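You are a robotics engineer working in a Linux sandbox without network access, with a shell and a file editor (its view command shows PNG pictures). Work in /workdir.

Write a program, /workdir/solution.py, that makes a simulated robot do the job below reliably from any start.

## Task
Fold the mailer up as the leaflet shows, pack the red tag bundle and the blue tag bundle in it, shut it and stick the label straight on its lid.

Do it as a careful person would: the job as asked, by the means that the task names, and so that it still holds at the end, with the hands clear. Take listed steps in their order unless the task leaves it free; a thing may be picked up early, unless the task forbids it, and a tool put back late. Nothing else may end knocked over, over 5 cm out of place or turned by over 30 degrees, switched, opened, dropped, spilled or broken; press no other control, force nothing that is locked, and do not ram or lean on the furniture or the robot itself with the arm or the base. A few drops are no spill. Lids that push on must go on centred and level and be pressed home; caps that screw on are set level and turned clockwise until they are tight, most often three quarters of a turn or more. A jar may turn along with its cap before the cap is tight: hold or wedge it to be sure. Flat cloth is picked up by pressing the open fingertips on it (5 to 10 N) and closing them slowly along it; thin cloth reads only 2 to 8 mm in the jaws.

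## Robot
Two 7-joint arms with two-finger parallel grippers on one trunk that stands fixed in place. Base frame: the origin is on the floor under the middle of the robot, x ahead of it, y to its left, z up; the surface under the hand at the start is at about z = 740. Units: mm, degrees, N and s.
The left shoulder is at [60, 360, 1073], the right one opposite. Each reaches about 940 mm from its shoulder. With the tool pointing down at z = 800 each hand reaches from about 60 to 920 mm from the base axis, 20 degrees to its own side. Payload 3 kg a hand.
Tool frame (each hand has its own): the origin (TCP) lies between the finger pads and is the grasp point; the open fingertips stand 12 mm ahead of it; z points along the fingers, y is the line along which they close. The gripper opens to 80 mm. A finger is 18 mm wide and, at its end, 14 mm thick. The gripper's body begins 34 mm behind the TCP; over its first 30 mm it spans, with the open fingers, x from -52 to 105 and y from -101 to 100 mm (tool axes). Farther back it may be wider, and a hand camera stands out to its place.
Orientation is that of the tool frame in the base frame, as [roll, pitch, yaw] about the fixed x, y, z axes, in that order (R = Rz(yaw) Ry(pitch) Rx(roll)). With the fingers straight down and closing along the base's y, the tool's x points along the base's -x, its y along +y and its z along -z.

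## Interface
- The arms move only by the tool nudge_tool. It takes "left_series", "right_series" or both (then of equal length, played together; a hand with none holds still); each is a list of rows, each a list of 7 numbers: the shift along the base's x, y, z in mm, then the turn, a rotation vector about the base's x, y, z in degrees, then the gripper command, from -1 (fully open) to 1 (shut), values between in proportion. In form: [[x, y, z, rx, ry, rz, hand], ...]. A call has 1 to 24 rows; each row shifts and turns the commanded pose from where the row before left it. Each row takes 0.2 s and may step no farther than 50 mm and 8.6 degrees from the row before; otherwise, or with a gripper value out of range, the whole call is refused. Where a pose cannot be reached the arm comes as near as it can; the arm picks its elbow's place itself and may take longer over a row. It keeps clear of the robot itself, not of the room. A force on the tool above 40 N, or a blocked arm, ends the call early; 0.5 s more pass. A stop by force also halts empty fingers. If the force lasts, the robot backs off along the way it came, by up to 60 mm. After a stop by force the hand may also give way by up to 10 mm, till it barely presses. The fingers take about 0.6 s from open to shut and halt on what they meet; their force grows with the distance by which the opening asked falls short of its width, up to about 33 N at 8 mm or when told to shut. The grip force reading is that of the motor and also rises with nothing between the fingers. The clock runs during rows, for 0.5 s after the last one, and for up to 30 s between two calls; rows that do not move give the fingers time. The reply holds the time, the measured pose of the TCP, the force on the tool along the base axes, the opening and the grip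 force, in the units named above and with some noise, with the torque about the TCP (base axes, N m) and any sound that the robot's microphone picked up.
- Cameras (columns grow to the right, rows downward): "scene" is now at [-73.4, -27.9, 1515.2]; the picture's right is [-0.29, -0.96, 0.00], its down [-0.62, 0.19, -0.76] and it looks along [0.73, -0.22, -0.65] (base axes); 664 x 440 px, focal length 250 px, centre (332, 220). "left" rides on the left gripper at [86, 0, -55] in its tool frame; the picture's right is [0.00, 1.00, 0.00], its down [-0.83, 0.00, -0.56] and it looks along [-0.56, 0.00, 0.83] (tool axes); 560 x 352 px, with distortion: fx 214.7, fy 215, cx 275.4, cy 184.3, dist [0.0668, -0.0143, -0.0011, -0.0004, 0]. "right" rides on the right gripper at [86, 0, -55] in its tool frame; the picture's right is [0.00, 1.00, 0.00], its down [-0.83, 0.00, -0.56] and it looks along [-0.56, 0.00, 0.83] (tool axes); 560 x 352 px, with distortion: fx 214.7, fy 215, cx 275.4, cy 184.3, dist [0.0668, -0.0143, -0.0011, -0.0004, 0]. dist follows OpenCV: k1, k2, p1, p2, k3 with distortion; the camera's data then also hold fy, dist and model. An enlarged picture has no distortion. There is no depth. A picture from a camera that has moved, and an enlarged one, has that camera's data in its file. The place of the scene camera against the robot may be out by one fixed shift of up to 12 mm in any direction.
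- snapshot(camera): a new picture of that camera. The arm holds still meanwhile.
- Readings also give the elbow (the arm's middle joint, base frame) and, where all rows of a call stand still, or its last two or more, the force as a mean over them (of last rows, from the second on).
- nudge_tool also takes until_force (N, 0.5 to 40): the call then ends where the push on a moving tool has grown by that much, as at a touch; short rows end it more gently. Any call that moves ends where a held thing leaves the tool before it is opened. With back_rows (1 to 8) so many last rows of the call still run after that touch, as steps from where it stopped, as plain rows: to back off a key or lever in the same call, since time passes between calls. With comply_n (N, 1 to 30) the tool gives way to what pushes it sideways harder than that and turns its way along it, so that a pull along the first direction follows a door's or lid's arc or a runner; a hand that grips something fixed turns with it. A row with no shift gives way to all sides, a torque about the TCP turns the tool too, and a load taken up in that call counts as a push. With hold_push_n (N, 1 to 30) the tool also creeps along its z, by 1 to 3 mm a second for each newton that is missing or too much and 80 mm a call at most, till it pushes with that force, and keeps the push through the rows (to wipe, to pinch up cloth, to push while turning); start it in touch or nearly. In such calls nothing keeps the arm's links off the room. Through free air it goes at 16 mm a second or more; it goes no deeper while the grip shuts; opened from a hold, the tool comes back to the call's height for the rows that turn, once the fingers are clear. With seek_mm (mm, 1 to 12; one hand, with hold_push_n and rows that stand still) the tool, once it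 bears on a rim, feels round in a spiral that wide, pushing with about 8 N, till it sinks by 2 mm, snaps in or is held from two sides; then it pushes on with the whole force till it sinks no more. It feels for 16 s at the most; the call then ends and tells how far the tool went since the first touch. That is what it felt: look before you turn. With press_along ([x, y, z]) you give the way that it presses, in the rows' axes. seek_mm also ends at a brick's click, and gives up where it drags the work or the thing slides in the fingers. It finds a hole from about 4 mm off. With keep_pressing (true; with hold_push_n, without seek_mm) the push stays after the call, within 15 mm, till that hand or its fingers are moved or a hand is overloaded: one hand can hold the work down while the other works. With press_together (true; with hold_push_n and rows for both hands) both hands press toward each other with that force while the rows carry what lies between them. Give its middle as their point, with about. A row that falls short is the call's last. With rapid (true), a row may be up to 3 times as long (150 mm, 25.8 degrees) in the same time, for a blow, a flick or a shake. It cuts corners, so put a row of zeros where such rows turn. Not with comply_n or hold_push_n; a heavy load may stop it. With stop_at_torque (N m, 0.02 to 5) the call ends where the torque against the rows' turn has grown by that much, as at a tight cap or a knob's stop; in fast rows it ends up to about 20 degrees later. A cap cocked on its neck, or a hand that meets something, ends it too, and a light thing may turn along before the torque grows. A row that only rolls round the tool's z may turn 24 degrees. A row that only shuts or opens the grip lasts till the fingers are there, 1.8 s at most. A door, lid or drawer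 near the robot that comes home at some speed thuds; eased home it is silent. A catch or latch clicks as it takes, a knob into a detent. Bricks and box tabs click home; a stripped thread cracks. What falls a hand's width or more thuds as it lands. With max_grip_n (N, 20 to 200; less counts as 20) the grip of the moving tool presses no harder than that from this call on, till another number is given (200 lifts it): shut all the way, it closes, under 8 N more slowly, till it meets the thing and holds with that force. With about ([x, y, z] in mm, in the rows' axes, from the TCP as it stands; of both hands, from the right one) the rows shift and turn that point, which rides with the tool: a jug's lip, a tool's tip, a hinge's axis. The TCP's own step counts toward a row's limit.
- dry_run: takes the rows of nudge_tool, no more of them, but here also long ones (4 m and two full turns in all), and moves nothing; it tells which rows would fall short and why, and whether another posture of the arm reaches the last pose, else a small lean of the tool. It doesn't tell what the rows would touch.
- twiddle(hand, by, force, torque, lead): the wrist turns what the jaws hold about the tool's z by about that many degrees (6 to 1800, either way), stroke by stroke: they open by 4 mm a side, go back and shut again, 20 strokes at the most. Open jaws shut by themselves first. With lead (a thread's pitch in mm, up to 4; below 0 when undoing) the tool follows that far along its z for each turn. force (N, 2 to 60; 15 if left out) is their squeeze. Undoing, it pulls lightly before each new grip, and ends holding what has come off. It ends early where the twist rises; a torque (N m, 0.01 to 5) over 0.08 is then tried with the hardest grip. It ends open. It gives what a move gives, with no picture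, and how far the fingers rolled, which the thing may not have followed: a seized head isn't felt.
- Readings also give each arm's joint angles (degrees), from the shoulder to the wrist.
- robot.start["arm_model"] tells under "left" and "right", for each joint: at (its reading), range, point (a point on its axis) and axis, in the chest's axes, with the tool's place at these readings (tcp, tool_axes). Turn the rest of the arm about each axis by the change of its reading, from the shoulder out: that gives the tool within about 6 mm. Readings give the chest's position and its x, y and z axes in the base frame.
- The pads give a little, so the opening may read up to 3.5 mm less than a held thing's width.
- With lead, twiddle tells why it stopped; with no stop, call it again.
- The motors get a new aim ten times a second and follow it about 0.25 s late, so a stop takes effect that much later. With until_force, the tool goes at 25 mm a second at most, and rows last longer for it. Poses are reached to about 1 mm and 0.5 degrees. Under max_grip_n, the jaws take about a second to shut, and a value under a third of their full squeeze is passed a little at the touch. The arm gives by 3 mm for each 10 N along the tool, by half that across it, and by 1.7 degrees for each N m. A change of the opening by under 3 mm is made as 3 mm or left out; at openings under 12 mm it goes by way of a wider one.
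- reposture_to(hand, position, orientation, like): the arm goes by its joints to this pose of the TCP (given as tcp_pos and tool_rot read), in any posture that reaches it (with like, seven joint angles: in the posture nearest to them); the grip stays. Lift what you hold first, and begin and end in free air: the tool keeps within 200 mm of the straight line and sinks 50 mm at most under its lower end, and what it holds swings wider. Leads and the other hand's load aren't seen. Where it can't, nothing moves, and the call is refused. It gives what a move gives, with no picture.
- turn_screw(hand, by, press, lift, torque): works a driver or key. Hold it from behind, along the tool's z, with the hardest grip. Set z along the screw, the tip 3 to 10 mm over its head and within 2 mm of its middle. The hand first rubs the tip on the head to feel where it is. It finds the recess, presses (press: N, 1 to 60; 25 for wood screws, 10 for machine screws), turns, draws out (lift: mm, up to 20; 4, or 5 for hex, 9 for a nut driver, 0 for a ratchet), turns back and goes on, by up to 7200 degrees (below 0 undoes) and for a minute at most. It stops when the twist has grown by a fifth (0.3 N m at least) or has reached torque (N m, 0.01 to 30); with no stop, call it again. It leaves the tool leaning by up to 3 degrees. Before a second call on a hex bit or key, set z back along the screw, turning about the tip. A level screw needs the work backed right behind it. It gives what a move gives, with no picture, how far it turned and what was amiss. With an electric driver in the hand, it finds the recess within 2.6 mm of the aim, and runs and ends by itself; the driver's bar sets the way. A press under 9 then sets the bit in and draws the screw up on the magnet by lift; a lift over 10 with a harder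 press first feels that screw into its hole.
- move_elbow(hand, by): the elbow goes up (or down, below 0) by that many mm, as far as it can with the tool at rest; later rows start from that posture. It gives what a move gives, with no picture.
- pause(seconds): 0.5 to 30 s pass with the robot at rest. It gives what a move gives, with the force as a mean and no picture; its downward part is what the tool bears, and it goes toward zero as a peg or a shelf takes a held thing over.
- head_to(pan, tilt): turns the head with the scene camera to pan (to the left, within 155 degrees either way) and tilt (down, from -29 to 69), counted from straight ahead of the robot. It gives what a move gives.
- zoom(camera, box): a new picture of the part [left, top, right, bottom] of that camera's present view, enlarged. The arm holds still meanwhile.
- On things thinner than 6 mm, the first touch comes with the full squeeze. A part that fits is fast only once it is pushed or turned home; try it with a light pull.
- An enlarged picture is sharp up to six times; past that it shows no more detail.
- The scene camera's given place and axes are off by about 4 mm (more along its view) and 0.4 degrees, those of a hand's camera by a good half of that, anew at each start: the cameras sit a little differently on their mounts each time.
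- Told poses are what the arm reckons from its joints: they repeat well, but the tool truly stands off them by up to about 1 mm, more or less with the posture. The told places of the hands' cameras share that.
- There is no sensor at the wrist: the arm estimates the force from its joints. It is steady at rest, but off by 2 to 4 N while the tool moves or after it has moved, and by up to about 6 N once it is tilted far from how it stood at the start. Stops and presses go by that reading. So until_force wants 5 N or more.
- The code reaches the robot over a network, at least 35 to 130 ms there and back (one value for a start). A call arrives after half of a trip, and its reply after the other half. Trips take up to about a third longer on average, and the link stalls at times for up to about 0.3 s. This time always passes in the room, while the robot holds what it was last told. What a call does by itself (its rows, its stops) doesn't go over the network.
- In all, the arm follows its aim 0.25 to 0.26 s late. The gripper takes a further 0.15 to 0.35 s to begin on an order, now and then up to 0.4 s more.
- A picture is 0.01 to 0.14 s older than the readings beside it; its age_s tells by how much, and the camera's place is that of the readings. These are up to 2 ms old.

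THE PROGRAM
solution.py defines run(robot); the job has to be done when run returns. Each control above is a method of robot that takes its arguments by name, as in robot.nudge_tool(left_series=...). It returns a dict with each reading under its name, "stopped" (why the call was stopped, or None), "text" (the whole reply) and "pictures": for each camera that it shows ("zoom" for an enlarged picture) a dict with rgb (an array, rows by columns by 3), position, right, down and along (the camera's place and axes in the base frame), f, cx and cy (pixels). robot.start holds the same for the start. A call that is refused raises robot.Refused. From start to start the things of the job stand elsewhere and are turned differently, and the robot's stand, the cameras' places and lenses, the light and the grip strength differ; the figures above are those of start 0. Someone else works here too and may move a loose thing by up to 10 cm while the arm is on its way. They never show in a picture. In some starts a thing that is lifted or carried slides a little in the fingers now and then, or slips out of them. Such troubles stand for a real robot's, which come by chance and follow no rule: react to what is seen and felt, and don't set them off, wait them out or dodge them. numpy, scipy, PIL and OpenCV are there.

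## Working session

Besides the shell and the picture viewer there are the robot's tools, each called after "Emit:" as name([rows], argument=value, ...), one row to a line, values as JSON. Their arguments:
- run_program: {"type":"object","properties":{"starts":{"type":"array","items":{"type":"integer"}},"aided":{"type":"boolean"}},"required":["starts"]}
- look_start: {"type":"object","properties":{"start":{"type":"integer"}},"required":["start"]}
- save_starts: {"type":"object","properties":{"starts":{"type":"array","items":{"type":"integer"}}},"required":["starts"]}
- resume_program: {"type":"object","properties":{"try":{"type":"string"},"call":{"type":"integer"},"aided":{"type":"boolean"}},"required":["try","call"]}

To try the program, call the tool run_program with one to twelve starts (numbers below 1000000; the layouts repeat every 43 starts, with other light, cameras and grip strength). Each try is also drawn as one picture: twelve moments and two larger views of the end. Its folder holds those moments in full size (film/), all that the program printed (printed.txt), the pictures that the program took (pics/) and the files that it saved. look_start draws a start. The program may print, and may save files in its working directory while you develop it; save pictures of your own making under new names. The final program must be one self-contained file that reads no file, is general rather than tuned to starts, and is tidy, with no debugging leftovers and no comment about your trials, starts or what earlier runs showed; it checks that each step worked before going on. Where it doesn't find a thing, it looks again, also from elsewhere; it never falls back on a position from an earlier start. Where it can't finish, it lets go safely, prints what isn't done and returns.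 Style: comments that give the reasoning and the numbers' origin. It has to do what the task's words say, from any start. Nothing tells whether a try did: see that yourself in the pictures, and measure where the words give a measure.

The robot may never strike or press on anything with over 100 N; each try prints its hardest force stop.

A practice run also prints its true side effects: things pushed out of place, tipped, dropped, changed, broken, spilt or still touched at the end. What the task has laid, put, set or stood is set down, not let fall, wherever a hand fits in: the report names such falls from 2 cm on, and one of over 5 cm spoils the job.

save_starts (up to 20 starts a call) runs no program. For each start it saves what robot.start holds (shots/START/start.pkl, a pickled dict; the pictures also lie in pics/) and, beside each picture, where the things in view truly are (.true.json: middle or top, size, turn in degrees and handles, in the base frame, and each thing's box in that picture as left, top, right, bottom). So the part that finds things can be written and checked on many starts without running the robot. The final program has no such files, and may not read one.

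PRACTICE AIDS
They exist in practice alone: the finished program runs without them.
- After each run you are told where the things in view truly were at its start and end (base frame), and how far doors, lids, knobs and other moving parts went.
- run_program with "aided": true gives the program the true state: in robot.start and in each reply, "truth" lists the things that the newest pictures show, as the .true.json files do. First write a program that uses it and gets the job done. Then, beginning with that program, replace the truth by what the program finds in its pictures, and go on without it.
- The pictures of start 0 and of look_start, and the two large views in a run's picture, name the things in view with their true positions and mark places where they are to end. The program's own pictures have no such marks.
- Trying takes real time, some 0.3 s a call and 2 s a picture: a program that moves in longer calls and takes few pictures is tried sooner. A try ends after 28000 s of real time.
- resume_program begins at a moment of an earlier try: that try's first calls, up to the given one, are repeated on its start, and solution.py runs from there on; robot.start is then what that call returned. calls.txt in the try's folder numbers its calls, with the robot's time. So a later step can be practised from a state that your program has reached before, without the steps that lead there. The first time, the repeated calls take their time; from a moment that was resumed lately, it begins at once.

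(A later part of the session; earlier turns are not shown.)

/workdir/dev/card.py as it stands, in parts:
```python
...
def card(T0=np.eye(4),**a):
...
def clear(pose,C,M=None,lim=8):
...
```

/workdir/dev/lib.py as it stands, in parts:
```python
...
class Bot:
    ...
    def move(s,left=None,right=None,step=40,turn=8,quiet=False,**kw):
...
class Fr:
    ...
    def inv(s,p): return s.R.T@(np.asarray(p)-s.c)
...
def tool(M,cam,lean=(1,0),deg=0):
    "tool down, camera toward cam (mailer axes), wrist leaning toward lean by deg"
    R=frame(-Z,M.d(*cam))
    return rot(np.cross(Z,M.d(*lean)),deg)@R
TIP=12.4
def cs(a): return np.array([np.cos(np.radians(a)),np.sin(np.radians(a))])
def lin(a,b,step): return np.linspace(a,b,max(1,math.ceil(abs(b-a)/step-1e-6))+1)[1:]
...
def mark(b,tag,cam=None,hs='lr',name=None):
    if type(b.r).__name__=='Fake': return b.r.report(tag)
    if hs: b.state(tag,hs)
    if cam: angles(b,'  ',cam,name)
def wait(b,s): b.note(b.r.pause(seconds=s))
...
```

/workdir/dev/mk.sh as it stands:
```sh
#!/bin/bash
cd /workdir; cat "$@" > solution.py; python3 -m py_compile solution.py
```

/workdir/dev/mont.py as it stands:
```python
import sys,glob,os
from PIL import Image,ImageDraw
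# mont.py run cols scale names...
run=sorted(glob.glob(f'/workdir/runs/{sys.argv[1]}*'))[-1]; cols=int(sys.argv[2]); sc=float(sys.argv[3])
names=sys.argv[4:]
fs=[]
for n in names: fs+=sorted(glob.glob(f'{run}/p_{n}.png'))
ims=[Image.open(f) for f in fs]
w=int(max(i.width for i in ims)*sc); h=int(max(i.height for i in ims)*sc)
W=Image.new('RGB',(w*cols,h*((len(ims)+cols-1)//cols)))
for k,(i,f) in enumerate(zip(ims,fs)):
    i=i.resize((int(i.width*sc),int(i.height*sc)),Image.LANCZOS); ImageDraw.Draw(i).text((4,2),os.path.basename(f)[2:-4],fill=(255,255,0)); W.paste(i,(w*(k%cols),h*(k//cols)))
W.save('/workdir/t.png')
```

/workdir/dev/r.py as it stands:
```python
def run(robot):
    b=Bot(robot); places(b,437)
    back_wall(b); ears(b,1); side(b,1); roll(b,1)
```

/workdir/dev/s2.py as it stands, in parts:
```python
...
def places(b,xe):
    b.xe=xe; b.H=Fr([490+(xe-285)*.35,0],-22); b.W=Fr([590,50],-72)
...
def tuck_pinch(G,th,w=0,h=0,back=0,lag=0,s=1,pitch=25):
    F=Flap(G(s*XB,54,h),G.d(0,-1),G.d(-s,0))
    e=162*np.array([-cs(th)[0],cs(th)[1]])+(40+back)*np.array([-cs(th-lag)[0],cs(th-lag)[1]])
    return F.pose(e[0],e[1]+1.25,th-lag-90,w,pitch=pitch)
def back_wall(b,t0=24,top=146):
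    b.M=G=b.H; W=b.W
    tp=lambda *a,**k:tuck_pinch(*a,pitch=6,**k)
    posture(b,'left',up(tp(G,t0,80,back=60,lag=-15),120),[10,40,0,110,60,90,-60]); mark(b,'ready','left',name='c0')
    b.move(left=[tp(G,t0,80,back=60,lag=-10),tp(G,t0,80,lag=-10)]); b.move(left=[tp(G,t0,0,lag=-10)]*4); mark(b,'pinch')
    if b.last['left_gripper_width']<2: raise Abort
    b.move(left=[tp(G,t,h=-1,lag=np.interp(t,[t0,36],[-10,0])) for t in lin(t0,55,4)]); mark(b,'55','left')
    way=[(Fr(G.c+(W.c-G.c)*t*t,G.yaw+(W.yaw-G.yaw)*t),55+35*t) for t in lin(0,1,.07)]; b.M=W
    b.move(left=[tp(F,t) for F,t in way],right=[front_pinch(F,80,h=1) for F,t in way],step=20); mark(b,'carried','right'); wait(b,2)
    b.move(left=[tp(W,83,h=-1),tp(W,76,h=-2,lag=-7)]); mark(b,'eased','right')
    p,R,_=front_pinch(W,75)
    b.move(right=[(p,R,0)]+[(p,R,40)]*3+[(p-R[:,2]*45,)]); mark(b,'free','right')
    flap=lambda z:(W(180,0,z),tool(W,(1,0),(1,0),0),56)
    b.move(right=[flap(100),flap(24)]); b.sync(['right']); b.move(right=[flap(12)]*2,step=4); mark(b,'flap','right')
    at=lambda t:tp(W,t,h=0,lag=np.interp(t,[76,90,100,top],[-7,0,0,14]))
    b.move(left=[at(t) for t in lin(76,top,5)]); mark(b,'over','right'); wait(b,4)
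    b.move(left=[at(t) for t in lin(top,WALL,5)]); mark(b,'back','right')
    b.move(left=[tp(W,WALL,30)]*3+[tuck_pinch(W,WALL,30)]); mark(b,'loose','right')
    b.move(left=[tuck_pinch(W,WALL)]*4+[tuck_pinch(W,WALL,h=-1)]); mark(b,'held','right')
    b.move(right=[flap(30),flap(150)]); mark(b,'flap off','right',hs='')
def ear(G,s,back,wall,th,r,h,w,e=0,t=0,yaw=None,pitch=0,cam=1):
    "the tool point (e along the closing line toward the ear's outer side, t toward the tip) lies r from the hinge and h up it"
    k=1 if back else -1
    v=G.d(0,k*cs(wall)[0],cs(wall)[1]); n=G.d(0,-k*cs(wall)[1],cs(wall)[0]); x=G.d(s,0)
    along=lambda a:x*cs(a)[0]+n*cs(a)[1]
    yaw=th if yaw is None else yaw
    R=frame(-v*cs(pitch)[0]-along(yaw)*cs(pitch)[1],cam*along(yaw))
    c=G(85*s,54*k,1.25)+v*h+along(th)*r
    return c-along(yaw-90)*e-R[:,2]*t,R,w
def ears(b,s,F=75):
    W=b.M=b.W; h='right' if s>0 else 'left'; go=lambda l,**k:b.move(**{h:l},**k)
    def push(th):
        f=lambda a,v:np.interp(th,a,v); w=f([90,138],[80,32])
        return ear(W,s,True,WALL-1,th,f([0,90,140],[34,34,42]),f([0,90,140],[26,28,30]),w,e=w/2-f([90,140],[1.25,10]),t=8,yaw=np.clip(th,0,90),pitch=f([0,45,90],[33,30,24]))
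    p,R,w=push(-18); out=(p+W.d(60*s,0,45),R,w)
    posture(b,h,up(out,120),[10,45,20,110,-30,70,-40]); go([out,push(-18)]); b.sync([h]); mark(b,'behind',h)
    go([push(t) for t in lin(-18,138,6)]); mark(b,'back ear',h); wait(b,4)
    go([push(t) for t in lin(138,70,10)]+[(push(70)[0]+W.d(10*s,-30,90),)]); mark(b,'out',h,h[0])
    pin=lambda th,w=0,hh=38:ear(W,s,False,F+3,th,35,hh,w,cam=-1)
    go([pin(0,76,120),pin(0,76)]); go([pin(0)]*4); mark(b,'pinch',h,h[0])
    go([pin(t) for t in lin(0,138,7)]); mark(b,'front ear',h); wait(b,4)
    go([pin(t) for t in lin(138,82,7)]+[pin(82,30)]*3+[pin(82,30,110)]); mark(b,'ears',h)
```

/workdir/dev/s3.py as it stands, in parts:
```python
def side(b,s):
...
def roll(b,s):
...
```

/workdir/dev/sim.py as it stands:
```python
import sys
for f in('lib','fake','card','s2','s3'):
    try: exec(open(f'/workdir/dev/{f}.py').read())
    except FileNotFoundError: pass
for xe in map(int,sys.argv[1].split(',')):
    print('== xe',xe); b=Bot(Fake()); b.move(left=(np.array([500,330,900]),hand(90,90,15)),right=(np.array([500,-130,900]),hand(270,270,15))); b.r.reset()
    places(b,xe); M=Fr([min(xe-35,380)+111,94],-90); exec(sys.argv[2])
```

Emit:
resume_program(try="062_start9", call=41, aided=true)

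```text
start 9: the program ran to its end; ended at 216 s after 76 calls; force stops 0; side effects: order box flap is still touched; picture: runs/064_start9/film.png
truly, at the start (base frame, mm): mailer middle [561.0, -145.0, 741.0], turned -88.0 degrees; red tag bundle middle [630.0, 182.0, 748.0], turned -117.0 degrees; mailer inside top [565.0, -145.0, 743.0], turned -88.0 degrees; blue tag bundle middle [755.0, 134.0, 748.0], turned -159.0 degrees; label middle [728.0, -439.0, 815.0], turned -119.0 degrees; mailer right back ear middle [646.0, -251.0, 741.0], turned to 0.0 degrees (shut 90.0, open 0.0); mailer right wall top middle [566.0, -294.0, 741.0], turned to 0.0 degrees (shut 90.0, open 0.0); mailer right inner wall middle [567.0, -326.0, 741.0], turned to 0.0 degrees (shut 90.0, open 0.0); mailer right outer wall middle [565.0, -262.0, 741.0], turned to -0.0 degrees (shut 90.0, open 0.0); mailer right lid wing middle [728.0, -238.0, 741.0], turned to 0.0 degrees (shut 90.0, open 0.0); mailer right front ear middle [483.0, -257.0, 741.0], turned to -0.0 degrees (shut 90.0, open 0.0); mailer back wall middle [644.0, -143.0, 741.0], turned to -0.0 degrees (shut 90.0, open 0.0); label feeder middle [764.0, -458.0, 777.0], turned -119.0 degrees; mailer lid middle [724.0, -140.0, 741.0], turned to -0.0 degrees (shut 90.0, open 0.0); mailer left inner wall middle [555.0, 35.0, 741.0], turned to 0.0 degrees (shut 90.0, open 0.0); mailer front wall middle [479.0, -148.0, 741.0], turned to 0.0 degrees (shut 90.0, open 0.0)
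truly, at the end (base frame, mm): mailer middle [569.0, 34.0, 745.0], turned -72.0 degrees; red tag bundle middle [491.0, 378.0, 748.0], turned 90.0 degrees; mailer inside top [573.0, 35.0, 746.0], turned -72.0 degrees; blue tag bundle middle [490.0, 488.0, 748.0], turned 90.0 degrees; label middle [728.0, -439.0, 815.0], turned -119.0 degrees; mailer tuck flap middle [647.0, 67.0, 929.0], turned to 6.4 degrees (shut 90.0, open 0.0); mailer right inner wall middle [599.0, -60.0, 815.0], turned to 65.6 degrees (shut 90.0, open 0.0); mailer right lid wing middle [669.0, -32.0, 857.0], turned to -0.9 degrees (shut 90.0, open 0.0); mailer right wall top middle [607.0, -82.0, 798.0], turned to 30.0 degrees (shut 90.0, open 0.0); mailer right back ear middle [630.0, -35.0, 780.0], turned to 87.2 degrees (shut 90.0, open 0.0); mailer lid middle [638.0, 61.0, 852.0], turned to 2.9 degrees (shut 90.0, open 0.0); mailer right outer wall middle [601.0, -66.0, 771.0], turned to 51.5 degrees (shut 90.0, open 0.0); mailer right front ear middle [556.0, -63.0, 782.0], turned to 77.1 degrees (shut 90.0, open 0.0); mailer left lid wing middle [608.0, 154.0, 849.0], turned to 0.1 degrees (shut 90.0, open 0.0); mailer back wall middle [626.0, 54.0, 773.0], turned to 77.8 degrees (shut 90.0, open 0.0); mailer front wall middle [508.0, 15.0, 771.0], turned to 69.1 degrees (shut 90.0, open 0.0)
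truly, parts that move: mailer right back ear turns from 90 (shut) to 0 (open) degrees: 0 at the start, -5.7 to 150.8 on the way, 87.2 at the end; mailer right wall top turns from 90 (shut) to 0 (open) degrees: 0 at the start, -0.1 to 61.9 on the way, 30 at the end; mailer right inner wall turns from 90 (shut) to 0 (open) degrees: 0 at the start, 0 to 116.3 on the way, 65.6 at the end; mailer right outer wall turns from 90 (shut) to 0 (open) degrees: -0 at the start, -1.6 to 91 on the way, 51.5 at the end; mailer right lid wing turns from 90 (shut) to 0 (open) degrees: 0 at the start, -0.9 to 0 on the way, -0.9 at the end; mailer right front ear turns from 90 (shut) to 0 (open) degrees: -0 at the start, -0.4 to 133.5 on the way, 77.1 at the end; mailer back wall turns from 90 (shut) to 0 (open) degrees: -0 at the start, -0 to 87.6 on the way, 77.8 at the end; mailer lid turns from 90 (shut) to 0 (open) degrees: -0 at the start, -0.2 to 11.7 on the way, 2.9 at the end
2 L=1.5 RBE=87 RFE=77 ROW=0.8 TF=-1.1 @590,49,742 y-72 t0
lifted l -50.7,60.2,233.3 e-0.7,-0.8,0.2 F0.5,1.7,1.5 w2.8 g40 | r 212.9,-0.5,37.8 e-0.5,-0.5,0.1 F-0.4,0.7,1.8 w59.8 g0
   BW=72 LBE=-1.1 RBE=87 RFE=77 ROW=0.7 @590,51,756 y-72 t15
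hooked r 184.1,0.6,50.7 e0.7,0.6,-0.0 F2.1,-0.7,0.7 w59.9 g0
   BW=74 LBE=-1.1 RBE=87 RFE=77 RIW=2.6 ROW=5.7 RWT=3.1 TF=-1.1 @592,53,756 y-72 t15
lowered l -50.3,60.5,204.0 e-0.3,-0.6,1.9 F-2.5,1.8,3.7 w2.8 g40 | r 183.9,0.6,50.4 e0.5,0.6,-0.3 F1.7,-0.7,0.6 w59.9 g0
   BW=88 LBE=-1.1 L=0.8 RBE=87 RFE=77 RIW=4.3 ROW=9.3 RWT=5.0 @589,49,742 y-72 t0
raised l -50.2,60.4,203.9 e-0.2,-0.7,1.8 F-2.0,1.0,6.5 w2.8 g40 | r 94.8,0.4,126.7 e-0.1,0.4,0.2 F0.9,0.5,0.8 w24.4 g0
   BW=87 FW=70 LBE=-1.1 L=1.1 RFE=86 RIW=6.6 ROW=81 RWT=7.4 @588,49,742 y-72 t0
sprung r 182.2,-1.1,110.8 e-0.6,-0.0,-0.2 F1.9,0.2,0.2 w50.4 g0
   BW=86 LBE=-1.1 L=1.2 RBE=87 RFE=77 RIW=1.4 ROW=43 RWT=1.3 @586,48,742 y-72 t0
behind r 259.2,-7.9,56.5 e0.0,0.0,0.0 F0.6,0.8,1.4 w50.4 g0
   BW=86 LBE=-1.1 L=1.2 RFE=77 RIW=1.4 ROW=43 RWT=1.3 TF=0.7 @585,48,742 y-72 t0
upright l -50.1,60.7,203.6 e-0.1,-0.4,1.5 F-1.1,0.9,3.5 w2.8 g40 | r 129.6,-7.5,96.5 e0.1,0.5,0.0 F1.0,-1.9,1.2 w50.3 g0
   BW=86 FW=68 LBE=-1.1 L=1.3 RFE=89 RIW=3.5 ROW=88 RWT=4.4 TF=0.8 @584,48,742 y-72 t0
45 l -50.7,60.8,203.6 e-0.7,-0.2,1.5 F-3.1,1.9,2.5 w2.8 g40 | r 93.1,-6.9,100.0 e0.3,1.1,0.5 F4.1,-0.4,0.6 w50.2 g0
   BW=85 FW=68 LBE=-1.1 L=1.6 RFE=95 RIW=13 ROW=91 RWT=33 @583,49,742 y-73 t0
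90 l -50.6,60.7,203.6 e-0.6,-0.3,1.5 F-4.2,1.5,2.7 w2.8 g40 | r 68.9,-7.6,73.2 e-0.4,0.4,1.3 F1.8,0.9,2.4 w50.3 g0
   BW=85 FW=68 LBE=-1.1 L=1.6 RFE=102 RIW=32 ROW=91 RWT=62 TF=0.7 @583,48,742 y-73 t0
down l -50.0,60.6,203.5 e-0.0,-0.4,1.4 F-1.9,1.5,2.6 w2.8 g40 | r 66.1,-8.1,37.0 e-0.2,-0.1,0.6 F3.6,0.4,2.8 w50.8 g4
   BW=85 FW=68 LBE=-1.1 L=1.6 RFE=92 RIW=83 ROW=89 RWT=44 TF=1.0 @583,48,742 y-72 t0
near l -48.9,60.6,204.0 e1.1,-0.5,1.9 F2.6,1.3,2.4 w2.8 g40 | r 81.6,-8.3,37.5 e-2.7,-0.3,1.1 F-2.1,1.0,1.7 w29.2 g34
   BW=84 FW=69 LBE=-1.1 L=2.3 RFE=90 RIW=114 ROW=90 RWT=37 TF=2.1 @583,41,743 y-71 t1
shut l -49.0,60.5,204.0 e1.0,-0.5,1.9 F2.9,1.1,2.5 w2.8 g40 | r 81.9,-8.3,37.6 e-2.4,-0.3,1.2 F-1.4,0.8,1.9 w28.9 g33
   BW=84 FW=69 LBE=-1.1 L=2.3 RFE=89 RIW=114 ROW=90 RWT=38 TF=2.1 @583,41,743 y-71 t1
off l -49.7,60.5,202.5 e0.3,-0.5,0.4 F-1.8,-0.0,0.8 w2.8 g40 | r 83.4,-8.1,121.9 e0.1,-0.1,-0.5 F1.4,1.0,0.7 w27.5 g0
   BW=78 FW=69 LBE=-1.1 L=2.9 RFE=77 RIW=66 RLW=-0.9 ROW=52 RWT=30 TF=6.4 @569,34,745 y-72 t2
```

```bash
cd /workdir; head -38 runs/064_start9/printed.txt | cut -c1-150; python3 dev/mont.py 064 2 1 r2 r3 r5 r6
```

```text
ready l -49.8,279.8,249.9 e0.0,0.0,0.0 F-2.2,2.6,-0.1 w79.6 g0 | r 50.5,-60.9,48.7 e0.1,-0.2,0.0 F1.4,0.5,1.0 w2.8 g40
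   BW=23 FW=79 @546,1,742 y-22 t1
pinch l -50.2,234.8,89.7 e-0.2,-0.4,0.2 F-1.1,0.5,-0.3 w2.8 g40 | r 49.9,-61.7,48.6 e-0.6,-1.0,-0.1 F0.2,0.2,1.5 w2.8 g40
55 l -50.2,170.7,166.5 e-0.2,0.9,0.8 F-1.4,4.1,-0.3 w2.8 g40 | r 50.6,-61.7,48.0 e0.2,-1.0,-0.7 F1.0,-2.6,0.2 w2.8 g40
   BW=50 FW=81 L=6.1 TF=-1.6 @545,-1,743 y-22 t1
carried l -50.3,53.3,203.7 e-0.3,-0.7,0.5 F-1.1,1.3,1.4 w2.8 g40 | r 50.7,-63.1,48.5 e0.7,-0.9,-0.0 F1.5,-1.3,2.2 w2.8 g40
   BW=83 FW=82 L=8.3 TF=-2.4 @589,47,743 y-72 t1
eased l -50.2,97.6,196.4 e-0.2,-0.5,0.3 F-0.8,-0.8,2.3 w2.8 g40 | r 50.2,-62.9,48.5 e0.2,-0.7,-0.0 F1.2,-1.9,1.4 w2.8 g40
   BW=71 FW=81 L=7.0 TF=4.3 @589,48,742 y-72 t0
free l -50.0,97.3,196.5 e0.0,-0.8,0.4 F-0.3,-0.5,1.6 w2.8 g40 | r 51.1,-78.6,88.8 e1.1,-0.8,-1.3 F1.0,0.4,-1.1 w39.8 g0
   BW=71 FW=72 L=6.9 TF=4.4 @588,47,742 y-72 t0
flap l -50.0,96.8,196.4 e-0.0,-1.3,0.3 F0.5,-0.4,1.6 w2.8 g40 | r 180.2,0.0,15.2 e0.2,0.0,3.2 F1.5,-3.0,9.4 w56.2 g1
   BW=71 FW=72 L=6.8 RIW=0.8 ROW=-1.5 TF=4.8 @587,47,742 y-72 t0
over l -49.3,-107.7,123.2 e0.7,-0.7,1.6 F3.1,3.7,5.0 w2.8 g39 | r 179.6,1.0,15.2 e-0.4,1.0,3.2 F0.6,-1.1,8.5 w56.0 g1
   FW=72 L=11 RBE=-2.4 RIW=0.7 ROW=-1.6 TF=-15 @587,47,742 y-72 t0
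back l -49.9,59.1,203.1 e0.1,-1.2,-0.0 F-0.6,1.6,-0.8 w2.8 g40 | r 179.3,0.9,15.2 e-0.7,0.9,3.2 F-0.0,-1.7,8.6 w56.0 g1
   BW=86 FW=72 LBE=-1.1 L=1.8 RBE=-1.1 ROW=-0.9 TF=1.0 @587,48,742 y-72 t0
loose l -49.7,59.6,203.7 e0.3,-1.5,0.6 F-1.9,1.3,-0.2 w29.8 g0 | r 179.3,0.9,15.2 e-0.7,0.9,3.2 F1.2,-2.6,9.6 w56.0 g0
   BW=82 FW=72 LBE=-1.1 L=1.5 RBE=-1.1 @587,48,742 y-72 t0
held l -49.9,60.6,203.5 e0.1,-0.5,1.4 F-2.6,0.3,2.9 w2.8 g40 | r 179.3,0.9,15.2 e-0.7,0.9,3.2 F0.3,-1.8,9.4 w56.0 g0
   BW=86 FW=72 LBE=-1.1 L=1.5 RBE=-1.1 @587,48,742 y-72 t0
   BW=86 LBE=-1.1 L=1.5 RBE=-1.1 @586,47,742 y-72 t0
behind l -49.9,60.6,203.5 e0.1,-0.5,1.4 F1.2,0.5,3.0 w2.8 g40 | r 121.9,27.6,34.9 e0.0,0.0,0.0 F0.7,0.2,-0.3 w79.8 g0
   BW=86 FW=72 L=1.5 RBE=-1.1 @586,47,742 y-72 t0
back ear l -50.4,62.2,205.4 e-0.4,1.2,3.3 F-3.1,1.9,3.4 w2.8 g40 | r 47.9,23.9,41.1 e0.2,-1.0,1.0 F3.5,-3.1,1.4 w31.9 g0
   BW=79 FW=63 L=7.2 RBE=151 ROW=1.1 TF=2.4 @578,49,743 y-72 t1
out r 71.5,-23.2,128.4 e0.1,-0.5,-0.0 F0.1,-0.0,0.9 w79.6 g0
   BW=82 FW=57 L=3.5 RBE=87 ROW=0.9 TF=1.8 @580,48,742 y-72 t1
pinch r 120.0,-61.7,38.5 e0.0,0.2,0.1 F1.4,-0.5,-0.2 w2.8 g40
   BW=88 FW=77 LBE=-1.1 L=2.8 RBE=87 ROW=0.9 TF=-1.4 @590,51,743 y-72 t1
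front ear l -52.0,61.8,204.5 e-2.0,0.7,2.4 F-5.8,2.8,4.8 w2.8 g40 | r 61.6,-37.7,43.8 e2.6,1.3,0.5 F8.6,1.6,1.3 w3.0 g40
   BW=86 FW=76 L=1.8 RBE=87 RFE=133 ROW=0.9 @588,50,742 y-71 t0
ears l -50.0,60.9,204.1 e-0.0,-0.1,2.0 F-0.2,1.9,3.2 w2.8 g40 | r 89.8,-42.3,115.7 e-0.1,0.6,-0.4 F0.6,0.5,-0.6 w29.8 g0
   BW=88 FW=72 L=1.5 RBE=87 RFE=77 ROW=0.8 TF=-1.1 @590,49,742 y-72 t0
lifted l -50.7,60.2,233.3 e-0.7,-0.8,0.2 F0.5,1.7,1.5 w2.8 g40 | r 212.9,-0.5,37.8 e-0.5,-0.5,0.1 F-0.4,0.7,1.8 w59.8 g0
   BW=72 LBE=-1.1 RBE=87 RFE=77 ROW=0.7 @590,51,756 y-72 t15
hooked r 184.1,0.6,50.7 e0.7,0.6,-0.0 F2.1,-0.7,0.7 w59.9 g0
   BW=74 LBE=-1.1 RBE=87 RFE=77 RIW=2.6 ROW=5.7 RWT=3.1 TF=-1.1 @592,53,756 y-72 t15
```

View /workdir/t.png

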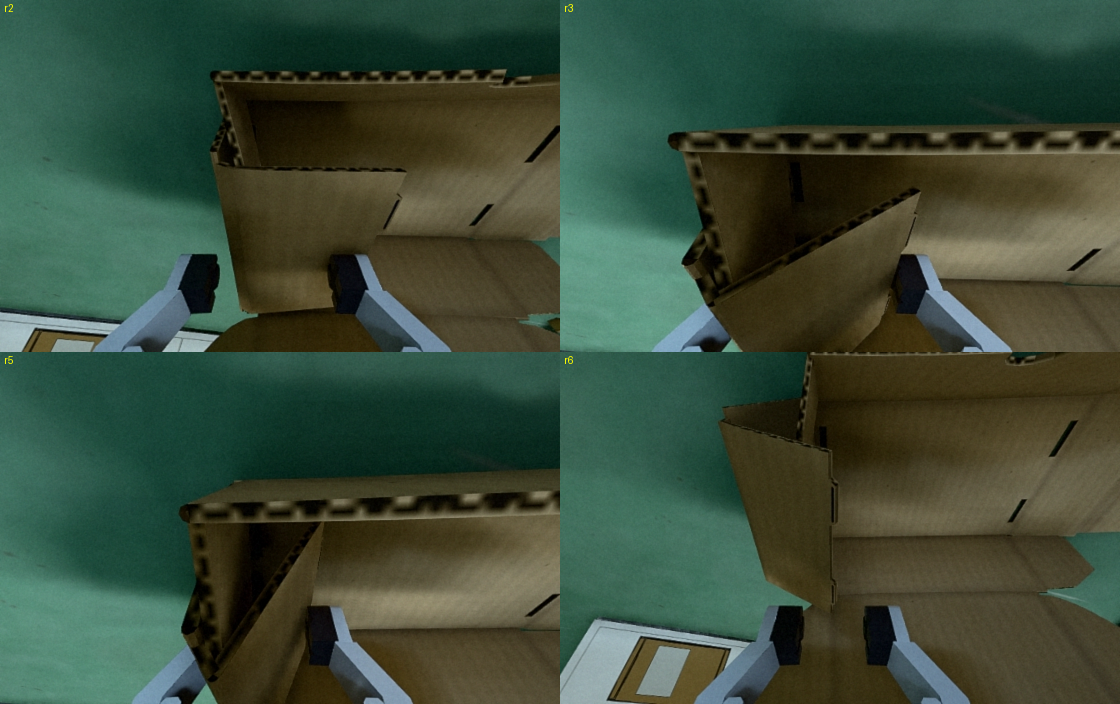

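```bash
cd /workdir; python3 - <<'E'
s=open('dev/s2.py').read()
a=s.index("    b.move(left=[tp(W,WALL,30)]*3"); z=s.index("def ear(")
s=s[:a]+'''def front_over(b,top=152):
    b.M=W=b.W; tp=lambda *a,**k:tuck_pinch(*a,pitch=6,**k)
    b.move(left=[tp(W,WALL,40)]*3+[tp(W,WALL,40,back=45)]); mark(b,'loose','right')
    R=tool(W,(0,-1))
    def push(t,r=46):
        return (W(-25,-54-r*cs(t)[0]-1.25*cs(t)[1]-9-np.interp(t,[60,90],[5,0]),1.25+r*cs(t)[1]-1.25*cs(t)[0]+TIP),R,0)
    b.move(left=[(W(-25,-100,270),R,0),push(55)]); mark(b,'front')
    b.move(left=[push(t) for t in lin(55,top,6)]); mark(b,'pushed','right'); wait(b,4)
    b.move(left=[push(t) for t in lin(top,70,8)]+[(W(-25,-100,270),R,0)]); mark(b,'sprung','right')
    b.move(left=[tuck_pinch(W,85,50,back=50),tuck_pinch(W,85,50)]); b.move(left=[tuck_pinch(W,85)]*4+[tuck_pinch(W,WALL,h=-1)]); mark(b,'held','right')
    p=b.cmd['right'][0]; b.move(right=[(p+Z*20,),(p+Z*140,)]); mark(b,'flap off','right',hs='')
'''+s[z:]
s=s.replace("WALL=88","WALL=90").replace("def ears(b,s,F=75)","def ears(b,s,F=87)").replace("lin(-18,138,6)","lin(-18,128,6)").replace("lin(138,70,10)","lin(128,70,10)").replace("lin(0,138,7)","lin(0,134,7)").replace("lin(138,82,7)","lin(134,80,7)")
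open('dev/s2.py','w').write(s)
open('dev/r.py','w').write("""def run(robot):
    b=Bot(robot); places(b,437)
    front_over(b); ears(b,1); side(b,1); roll(b,1)
""")
E
python3 dev/sim.py 485 "front_wall(b,M); back_wall(b); front_over(b); ears(b,1)"; cat dev/k4.py; cut -c1-100 runs/064_start9/calls.txt | sed -n '56,72p' | tr '\n' ';'
```

```text
== xe 485
kink       gap   60 wrist/hand    L  37@2 R  41@8 low  72 wall 135 e0
carried    gap   45 hand/flange   L  48@8 R  35@8 low 129 wall  29 e0
over       gap  133 cam/flange    L  19@8 R  43@2 low  95 wall  65 e0
back       gap  133 cam/flange    L  19@8 R  43@2 low  95 wall  65 e0
front      gap   53 hand/wrist    L  29@8 R  43@2 low  95 wall  65 e0
pushed     gap   49 hand/cam      L  30@8 R  43@2 low  95 wall  65 e0
sprung     gap   50 hand/flange   L  30@8 R  43@2 low  95 wall  65 e0
behind     gap  163 cam/flange    L  38@8 R  36@2 low  96 wall   8 e0
back ear   gap   47 hand/flange   L  38@8 R   5@8 low  96 wall  34 e0
out        gap   48 hand/flange   L  38@8 R   6@8 low 106 wall 135 e0
pinch      gap   44 hand/hand     L  38@8 R   8@8 low 122 wall 135 e0
front ear  gap   50 hand/flange   L  38@8 R  37@8 low 122 wall 135 e0
ears       gap   41 finger/hand   L  38@8 R  38@8 low 122 wall 135 e0
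for f in('lib','card'): exec(open(f'/workdir/dev/{f}.py').read())
G=Fr([0,0],0)
def ear(G,s,back,wall,th,r,h,w,e=0,t=0,yaw=None,pitch=0,cam=1):
    "the tool point (e along the closing line toward the ear's outer side, t toward the tip) lies r from the hinge and h up it"
    k=1 if back else -1
    v=G.d(0,k*cs(wall)[0],cs(wall)[1]); n=G.d(0,-k*cs(wall)[1],cs(wall)[0]); x=G.d(s,0)
    along=lambda a:x*cs(a)[0]+n*cs(a)[1]
    yaw=th if yaw is None else yaw
    R=frame(-v*cs(pitch)[0]-along(yaw)*cs(pitch)[1],cam*along(yaw))
    c=G(85*s,54*k,1.25)+v*h+along(th)*r
    return c-along(yaw-90)*e-R[:,2]*t,R,w
B=83
for th in(-15,0,15,30,45,60,75,90,110,130,145):
    pit=np.interp(th,[0,45,90,130],[33,30,24,28]); yaw=np.clip(th,0,90); r=np.interp(th,[0,90,145],[33,33,42]); h=np.interp(th,[0,90],[26,28])
    P=ear(G,1,True,B,th,r,h,80,e=38.75+np.interp(th,[90,145],[0,-9]),t=8,yaw=yaw,pitch=pit)
    print(th,G.inv(P[0]),clear(P,card(F=73,B=B,ber=max(th,0),fer=0),G))
for th in(0,30,60,90,120,150):
    P=ear(G,1,False,80,th,24,42,3,cam=-1); print(th,G.inv(P[0]),clear(P,card(F=80,B=B,ber=75,fer=th),G,15))
56 116.9 s nudge_tool;57 117.1 s snapshot;58 120.5 s nudge_tool;59 120.8 s snapshot;60 125.4 s pause;61 128.6 s nudge_tool;62 128.7 s snapshot;63 130.6 s nudge_tool;64 130.7 s snapshot;65 132.8 s nudge_tool;66 132.9 s snapshot;67 134.5 s nudge_tool;68 134.7 s snapshot;69 136.4 s reposture_to;70 138.4 s nudge_tool;71 138.5 s snapshot;72 144.6 s nudge_tool;
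```

```bash
cd /workdir; cat > dev/k5.py <<'E'
for f in('lib','card','s2'): exec(open(f'/workdir/dev/{f}.py').read())
W=Fr([0,0],0); s=1
def push(th):
    f=lambda a,v:np.interp(th,a,v); w=f([90,138],[80,32])
    return ear(W,s,True,WALL-1,th,f([0,90,140],[34,34,42]),f([0,90,140],[26,28,30]),w,e=w/2-f([90,140],[1.25,10]),t=8,yaw=np.clip(th,0,90),pitch=f([0,45,90],[33,30,24]))
for F in(72,88):
  for th in(-15,15,45,60,75,90,110,128):
    P=push(th); print(F,th,W.inv(P[0]),clear(P,card(F=F,B=88,ber=max(th,0),fer=0),W,10))
E
python3 dev/k5.py
```

```text
72 -15 [122.2  24.6  34.5] body/wr=4 box/wr=5 f-1/ber=8
72 15 [111.9   7.3  35.2] f-1/ber=-1 body/wr=5 body/fer=8 f+1/fer=10
72 45 [84.5  0.3 36.1] body/F=-4 f-1/ber=-1 body/fer=4 cam/fer=4 f+1/F=9
72 60 [70.3  2.5 36.6] cam/fer=-4 body/F=-3 f-1/ber=-0 cam/F=5
72 75 [57.3  8.4 36.9] cam/F=-4 cam/fer=-3 f-1/ber=-0
72 90 [46.2 17.4 37.2] cam/F=-3 f-1/ber=-0 box/L=9
72 110 [47.  16.4 38. ] cam/F=-2 f-1/ber=0 box/L=10
72 128 [47.2 19.8 38.7] cam/F=-2 f-1/ber=0 box/L=6 box/wr=8
88 -15 [122.2  24.6  34.5] body/wr=4 box/wr=5 f-1/ber=8
88 15 [111.9   7.3  35.2] f+1/fer=-4 f-1/ber=-1 body/wr=5 body/fer=8 f+1/F=9
88 45 [84.5  0.3 36.1] body/F=-6 body/fer=-5 f+1/F=-4 f-1/ber=-1 cam/fer=4
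88 60 [70.3  2.5 36.6] body/F=-5 f-1/ber=-0 cam/fer=-0 cam/F=3 f+1/F=6
88 75 [57.3  8.4 36.9] body/F=-4 f-1/ber=-0 cam/F=0 cam/fer=1
88 90 [46.2 17.4 37.2] f-1/ber=-0 cam/F=1 box/L=9
88 110 [47.  16.4 38. ] f-1/ber=0 cam/F=2 box/L=10
88 128 [47.2 19.8 38.7] f-1/ber=0 cam/F=1 box/L=6 box/wr=8
```

```bash
cd /workdir; cat > dev/k5.py <<'E'
for f in('lib','card','s2'): exec(open(f'/workdir/dev/{f}.py').read())
from scipy.optimize import differential_evolution as de
W=Fr([0,0],0); s=1
def P(th,v):
    yaw,pit,r,h,w=v; d=np.clip(th-yaw,-60,60)
    return ear(W,s,True,88,th,r,h,w,e=w/2-1.25,t=8,yaw=yaw,pitch=pit)
def cl(th,v,C):
    o=[x.split('=') for x in clear(P(th,v),C,W,30).split()]
    return min([float(d) for n,d in o if n!='f-1/ber']+[30])
for th in(-15,0,20,40,60,75,90,110,130):
    C={k:v[::2] for k,v in card(F=88,B=88,ber=max(th,0),fer=0).items() if k in('F','B','L','fer','ber','wr','base')}
    lo,hi=max(-10,min(th,100)-30),min(100,max(th,0)+30)
    r=de(lambda v:-cl(th,v,C)+.05*v[1]+.02*abs(v[0]-np.clip(th,0,90))-.01*v[4],[(lo,hi),(0,45),(32,44),(22,38),(10,80)],maxiter=14,popsize=8,seed=1,polish=False)
    print(th,r.x.round(),W.inv(P(th,r.x)[0]).round(),clear(P(th,r.x),C,W,14))
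E
time python3 dev/k5.py
```

```text
-15 [-1. 30. 37. 24. 80.] [125.  26.  33.] box/wr=3 body/wr=3 f-1/ber=9
0 [-2. 32. 42. 24. 79.] [133.  17.  34.] f-1/ber=-0 body/wr=12 box/wr=12 f+1/fer=13
20 [19. 38. 44. 35. 59.] [121.  12.  44.] f-1/ber=-0 f+1/fer=14 box/wr=14
40 [14. 37. 44. 29. 45.] [118.   5.  38.] f-1/ber=-3 body/wr=13 f+1/fer=13 cam/table=13 body/fer=14
60 [62. 18. 43. 37. 78.] [74. -1. 47.] f-1/ber=-0 body/wr=12 body/F=12 box/wr=13 box/L=13 f+1/F=14
75 [86. 23. 44. 36. 76.] [60.  7. 47.] f-1/ber=-1
90 [90. 24. 43. 37. 70.] [51.  9. 47.] f-1/ber=-0
110 [85. 24. 44. 37. 79.] [32.  8. 48.] f-1/ber=-2
130 [79. 25. 43. 38. 80.] [20. 12. 48.] f-1/ber=-4 body/wr=10 body/F=10 cam/F=10 box/L=10
real	0m15.032s
user	0m14.832s
sys	0m0.088s
```

```bash
cd /workdir; python3 - <<'E'
s=open('dev/s2.py').read()
a=s.index("    def push(th):\n        f=lambda"); z=s.index("    p,R,w=push(-18)")
s=s[:a]+"    push=lambda th:back_ear(W,s,th)\n"+s[z:]
s=s.replace("def ears(",'''def back_ear(W,s,th):
    f=lambda a,v:np.interp(th,a,v); w=f([0,20,60,90,130],[80,62,72,72,28])
    return ear(W,s,True,88,th,f([0,90,130],[42,43,42]),f([0,20,45],[24,32,36]),w,e=w/2-f([90,130],[1.25,7]),t=8,yaw=np.clip(th,0,90),pitch=f([0,20,45,60,90,130],[34,37,27,20,19,22]))
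def ears(''')
open('dev/s2.py','w').write(s)
E
cat > dev/k5.py <<'E'
for f in('lib','card','s2'): exec(open(f'/workdir/dev/{f}.py').read())
W=Fr([0,0],0); s=1
for th in(-18,0,10,20,33,45,60,75,90,110,128):
    P=back_ear(W,s,th); print(th,W.inv(P[0]),clear(P,card(F=88,B=88,ber=max(th,0),fer=0),W,10))
E
python3 dev/k5.py; python3 dev/sim.py 485 "front_wall(b,M); back_wall(b); front_over(b); ears(b,1)" | tail -6;  dev/mk.sh dev/lib.py dev/s2.py dev/s3.py dev/r.py
```

```text
-18 [129.4  29.3  32.8] box/wr=-0
0 [131.5  16.3  33.2] f-1/ber=-0
10 [125.1  13.4  37.2] f-1/ber=-0 f+1/fer=10
20 [119.   11.3  41.2] f-1/ber=-0 f+1/fer=10
33 [107.    3.8  43.9] f-1/ber=-0 f+1/fer=3 body/fer=6 f+1/F=7
45 [94.4 -0.3 46.3] f-1/ber=-0 f+1/F=4 body/fer=7 body/F=9
60 [77.6 -1.1 46.7] f-1/ber=-0
75 [63.2  2.6 46.6] f-1/ber=-0
90 [50.2  9.9 46.4] f-1/ber=-0 box/L=10
110 [49.6 12.8 46.2] f-1/ber=-0 box/L=9 box/wr=9
128 [50.7 19.4 45.9] f-1/ber=-1 box/L=3 box/wr=4
behind     gap  163 cam/flange    L  38@8 R  35@2 low  93 wall   8 e0
back ear   gap   44 hand/flange   L  38@8 R  10@8 low  93 wall  29 e0
out        gap   44 hand/flange   L  38@8 R  13@8 low 122 wall 135 e0
pinch      gap   42 hand/hand     L  38@8 R  20@8 low 122 wall 135 e0
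front ear  gap   50 hand/flange   L  38@8 R  36@8 low 122 wall 135 e0
ears       gap   41 finger/hand   L  38@8 R  37@8 low 122 wall 135 e0
```

Emit:
resume_program(try="064_start9", call=62, aided=true)

```text
start 9: the program ran to its end; ended at 236 s after 62 calls; force stops 0; side effects: none; picture: runs/065_start9/film.png
truly, at the start (base frame, mm): mailer middle [561.0, -145.0, 741.0], turned -88.0 degrees; red tag bundle middle [630.0, 182.0, 748.0], turned -117.0 degrees; mailer inside top [565.0, -145.0, 743.0], turned -88.0 degrees; blue tag bundle middle [755.0, 134.0, 748.0], turned -159.0 degrees; label middle [728.0, -439.0, 815.0], turned -119.0 degrees; mailer right back ear middle [646.0, -251.0, 741.0], turned to 0.0 degrees (shut 90.0, open 0.0); mailer right wall top middle [566.0, -294.0, 741.0], turned to 0.0 degrees (shut 90.0, open 0.0); mailer right inner wall middle [567.0, -326.0, 741.0], turned to 0.0 degrees (shut 90.0, open 0.0); mailer right outer wall middle [565.0, -262.0, 741.0], turned to -0.0 degrees (shut 90.0, open 0.0); mailer right lid wing middle [728.0, -238.0, 741.0], turned to 0.0 degrees (shut 90.0, open 0.0); mailer right front ear middle [483.0, -257.0, 741.0], turned to -0.0 degrees (shut 90.0, open 0.0); mailer back wall middle [644.0, -143.0, 741.0], turned to -0.0 degrees (shut 90.0, open 0.0); label feeder middle [764.0, -458.0, 777.0], turned -119.0 degrees; mailer lid middle [724.0, -140.0, 741.0], turned to -0.0 degrees (shut 90.0, open 0.0); mailer left inner wall middle [555.0, 35.0, 741.0], turned to 0.0 degrees (shut 90.0, open 0.0); mailer front wall middle [479.0, -148.0, 741.0], turned to 0.0 degrees (shut 90.0, open 0.0)
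truly, at the end (base frame, mm): mailer middle [577.0, 143.0, 790.0], turned -127.0 degrees; red tag bundle middle [491.0, 378.0, 748.0], turned 90.0 degrees; mailer inside top [580.0, 141.0, 787.0], turned -127.0 degrees; blue tag bundle middle [490.0, 488.0, 748.0], turned 90.0 degrees; label middle [728.0, -439.0, 815.0], turned -119.0 degrees; mailer front wall middle [577.0, 143.0, 855.0], turned to 80.1 degrees (shut 90.0, open 0.0); mailer right lid wing middle [627.0, -16.0, 742.0], turned to 0.4 degrees (shut 90.0, open 0.0); mailer right front ear middle [512.0, 56.0, 854.0], turned to 3.8 degrees (shut 90.0, open 0.0); mailer right back ear middle [554.0, 25.0, 742.0], turned to 0.4 degrees (shut 90.0, open 0.0); mailer right outer wall middle [508.0, 49.0, 790.0], turned to -0.0 degrees (shut 90.0, open 0.0); mailer left front ear middle [640.0, 231.0, 855.0], turned to -1.1 degrees (shut 90.0, open 0.0); mailer right wall top middle [489.0, 23.0, 790.0], turned to -0.0 degrees (shut 90.0, open 0.0); mailer right inner wall middle [470.0, -2.0, 790.0], turned to 0.3 degrees (shut 90.0, open 0.0); mailer lid middle [685.0, 63.0, 742.0], turned to 0.2 degrees (shut 90.0, open 0.0); mailer back wall middle [620.0, 111.0, 742.0], turned to 63.5 degrees (shut 90.0, open 0.0); mailer tuck flap middle [747.0, 17.0, 742.0], turned to 0.6 degrees (shut 90.0, open 0.0)
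truly, parts that move: mailer right back ear turns from 90 (shut) to 0 (open) degrees: 0 at the start, -5.7 to 1.4 on the way, 0.4 at the end; mailer right wall top turns from 90 (shut) to 0 (open) degrees: 0 at the start, -0.1 to 0.5 on the way, -0 at the end; mailer right inner wall turns from 90 (shut) to 0 (open) degrees: 0 at the start, 0 to 0.8 on the way, 0.3 at the end; mailer right outer wall turns from 90 (shut) to 0 (open) degrees: -0 at the start, -8.2 to 0.5 on the way, -0 at the end; mailer right lid wing turns from 90 (shut) to 0 (open) degrees: 0 at the start, -0.5 to 0.7 on the way, 0.4 at the end; mailer right front ear turns from 90 (shut) to 0 (open) degrees: -0 at the start, -11 to 16.9 on the way, 3.8 at the end; mailer back wall turns from 90 (shut) to 0 (open) degrees: -0 at the start, -0 to 86.1 on the way, 63.5 at the end; mailer lid turns from 90 (shut) to 0 (open) degrees: -0 at the start, -0.2 to 11.7 on the way, 0.2 at the end
91,128,790 y-113 t60
front ear l -50.5,53.6,201.7 e-0.5,-0.4,-0.5 F-1.7,0.8,0.5 w0.0 g31 | r 60.1,-29.3,39.6 e-0.6,-0.5,0.4 F1.4,-0.1,-0.3 w0.0 g32
   BW=64 FW=80 LFE=-1.1 LOW=1.1 @569,139,772 y-116 t34
ears l -50.4,53.8,201.6 e-0.4,-0.2,-0.6 F-2.2,-0.2,-0.1 w0.0 g31 | r 89.1,-20.0,111.1 e-0.8,-0.7,-0.1 F0.9,0.9,1.3 w30.0 g0
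   BW=64 FW=80 LFE=-1.1 LOW=1.1 @580,140,790 y-124 t64
lifted l -50.3,54.1,232.5 e-0.3,0.1,-0.8 F0.2,2.2,-0.4 w0.0 g31 | r 213.3,-0.0,36.7 e-0.0,-0.0,-1.0 F0.2,0.8,0.6 w60.0 g0
   BW=64 FW=80 LFE=-1.1 LOW=1.1 @580,140,790 y-124 t64
hooked r 183.1,-0.2,50.1 e-0.3,-0.2,-0.6 F-0.3,1.9,2.0 w60.0 g0
   BW=64 FW=80 LFE=-1.1 LOW=1.1 @580,140,790 y-124 t64
lowered l -50.5,53.9,201.3 e-0.5,-0.1,-1.0 F-0.2,1.0,1.4 w0.0 g31 | r 183.2,-0.2,50.0 e-0.2,-0.2,-0.7 F-0.3,1.9,2.0 w60.0 g0
   BW=64 FW=80 LFE=-1.1 LOW=1.1 @580,140,790 y-124 t64
raised l -50.4,53.9,201.4 e-0.4,-0.1,-0.9 F0.4,2.0,0.4 w0.0 g31 | r 93.9,0.8,126.3 e-0.9,0.8,-0.2 F0.9,1.8,0.6 w24.0 g0
   BW=64 FW=80 LFE=-1.1 LOW=1.1 RFE=3.8 @580,140,790 y-124 t64
sprung r 182.7,-1.0,110.6 e-0.1,0.0,-0.4 F1.5,2.4,1.0 w50.0 g0
   BW=64 FW=80 LFE=-1.1 LOW=1.1 RFE=3.8 @580,140,790 y-124 t64
behind r 258.9,-7.3,55.7 e0.0,0.0,0.0 F-0.1,-0.2,0.7 w50.0 g0
   BW=64 FW=80 LFE=-1.1 LOW=1.1 @580,140,790 y-124 t64
upright l -50.0,53.8,201.6 e-0.0,-0.2,-0.6 F-1.2,0.1,1.6 w0.0 g31 | r 129.8,-8.1,96.7 e0.2,-0.1,0.2 F-0.4,2.0,0.6 w50.0 g0
   BW=64 FW=80 LFE=-1.1 LOW=1.1 @580,140,790 y-124 t64
45 l -50.1,53.8,201.6 e-0.1,-0.2,-0.6 F-0.9,0.6,2.2 w0.0 g31 | r 93.2,-8.0,99.2 e0.3,0.0,-0.3 F0.6,1.6,0.8 w50.0 g0
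   BW=64 FW=80 LFE=-1.1 LOW=1.1 @580,140,790 y-124 t64
90 l -50.3,53.8,201.6 e-0.3,-0.2,-0.6 F-0.4,1.2,2.1 w0.0 g31 | r 69.7,-8.5,72.1 e0.4,-0.5,0.2 F1.0,-0.3,0.8 w50.0 g0
   BW=64 FW=80 LFE=-1.1 LOW=1.1 @578,142,790 y-126 t64
down l -50.3,53.9,201.6 e-0.3,-0.1,-0.6 F-0.4,0.9,1.8 w0.0 g31 | r 65.8,-8.0,36.9 e-0.5,-0.0,0.5 F0.1,-0.3,1.6 w50.0 g0
   BW=64 FW=80 LFE=-1.1 LOW=1.1 @577,143,790 y-127 t64
near l -50.3,53.8,201.6 e-0.3,-0.2,-0.6 F-0.6,2.0,1.2 w0.0 g31 | r 84.3,-9.0,36.5 e0.0,-1.0,0.1 F3.1,1.2,1.5 w12.0 g0
   BW=64 FW=80 LFE=-1.1 LOW=1.1 @577,143,790 y-127 t64
shut l -50.3,53.8,201.6 e-0.3,-0.2,-0.6 F-0.5,2.3,1.1 w0.0 g30 | r 84.3,-9.0,36.4 e0.0,-1.0,0.0 F3.1,1.2,1.5 w0.0 g31
   BW=64 FW=80 LFE=-1.1 LOW=1.1 @577,143,790 y-127 t64
off l -50.3,53.9,201.5 e-0.3,-0.1,-0.8 F-0.4,2.1,0.8 w0.0 g31 | r 83.1,-8.9,122.7 e-0.2,-0.9,0.3 F0.2,0.6,0.9 w30.0 g0
   BW=64 FW=80 LFE=-1.1 LOW=1.1 @577,143,790 y-127 t64
```

```bash
cd /workdir; head -16 runs/065_start9/printed.txt | cut -c1-150
```

```text
loose l -50.5,54.4,248.6 e-0.5,0.4,0.4 F-0.1,1.0,1.6 w39.8 g0 | r 179.2,0.8,15.2 e0.0,0.0,0.0 F0.2,-1.1,8.5 w56.0 g1
   BW=78 FW=72 LBE=-1.1 L=1.3 RBE=-1.1 TF=0.8 @587,48,742 y-72 t0
front l -25.4,-95.6,50.3 e-0.4,-0.2,-0.3 F0.4,-1.6,1.5 w0.0 g31 | r 179.2,0.8,15.2 e0.0,0.0,0.0 F-0.1,-1.7,9.8 w56.0 g0
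pushed l -24.6,-22.9,42.0 e0.4,0.0,5.7 F-2.2,-3.3,12.5 w0.0 g32 | r 179.9,1.3,15.4 e0.7,0.5,0.2 F2.0,0.1,8.4 w55.8 g0
   BW=77 FW=140 LBE=-1.1 LFE=-4.9 L=1.2 RBE=-1.1 RFE=-4.9 @598,49,741 y-75 t0
sprung l -25.4,-100.7,269.9 e-0.4,-0.7,-0.1 F-0.3,-1.6,0.0 w0.0 g31 | r 179.9,1.3,15.4 e0.7,0.5,0.2 F1.9,0.0,8.0 w55.8 g0
   BW=77 FW=83 LFE=-1.1 L=1.2 RBE=-1.1 RFE=-1.1 TF=0.8 @598,49,742 y-75 t0
held l -50.9,54.1,202.4 e-0.9,0.1,0.1 F-0.1,0.8,0.1 w0.0 g31 | r 179.9,1.3,15.4 e0.7,0.5,0.2 F0.9,1.7,7.2 w55.7 g0
   BW=74 FW=83 LBE=-1.1 L=0.7 RBE=-1.1 RFE=-1.1 TF=0.8 @598,49,742 y-75 t0
   BW=74 FW=83 LBE=-1.1 L=0.7 RBE=-1.1 RFE=-1.1 TF=0.8 @598,49,742 y-75 t0
behind l -50.7,53.6,201.8 e-0.7,-0.4,-0.5 F-0.5,0.7,0.1 w0.0 g31 | r 130.6,29.1,32.8 e0.0,0.0,0.0 F3.3,-0.3,0.4 w79.8 g0
   BW=74 FW=83 LBE=-1.1 L=0.7 RBE=-1.1 RFE=-1.1 TF=0.8 @598,49,742 y-75 t0
back ear l -50.4,53.6,201.7 e-0.4,-0.4,-0.5 F-0.3,-0.3,-1.2 w0.0 g31 | r 50.1,19.6,46.2 e-0.6,0.2,0.3 F0.9,-0.8,1.1 w30.0 g0
   BW=65 FW=82 LFE=-1.1 RBE=1.2 TF=0.8 @581,128,775 y-109 t38
out r 78.0,-29.3,136.7 e0.1,-0.3,0.0 F-0.1,1.3,1.4 w71.9 g0
   BW=64 FW=80 LFE=-1.1 RBE=1.2 RFE=-1.4 RLW=0.7 @593,128,791 y-115 t65
```

```bash
cd /workdir; tail -14 runs/064_start9/calls.txt | tr '\n' ';'; cat > dev/r.py <<'E'
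def run(robot):
    b=Bot(robot); places(b,437); W=b.M=b.W; b.w['right']=0; mark(b,'jam','right')
    p,R=b.cmd['right']
    for k in range(5):
        p=p-Z*3; b.move(right=[(p,R,0)]*3); mark(b,'down%d'%k,'right','r',name='d%d'%k)
    b.move(right=[(p,R,30)]*3+[(p+Z*80,)]); mark(b,'off','right','r',name='d5')
E
dev/mk.sh dev/lib.py dev/s2.py dev/s3.py dev/r.py
```

```text
104 200.7 s snapshot;105 202.9 s nudge_tool;106 203.1 s snapshot;107 206.5 s nudge_tool;108 206.7 s snapshot;109 207.9 s nudge_tool;110 209.0 s nudge_tool;111 210.0 s nudge_tool;112 211.6 s nudge_tool;113 211.7 s snapshot;114 213.3 s nudge_tool;115 213.4 s snapshot;116 215.4 s nudge_tool;117 215.5 s snapshot;
```

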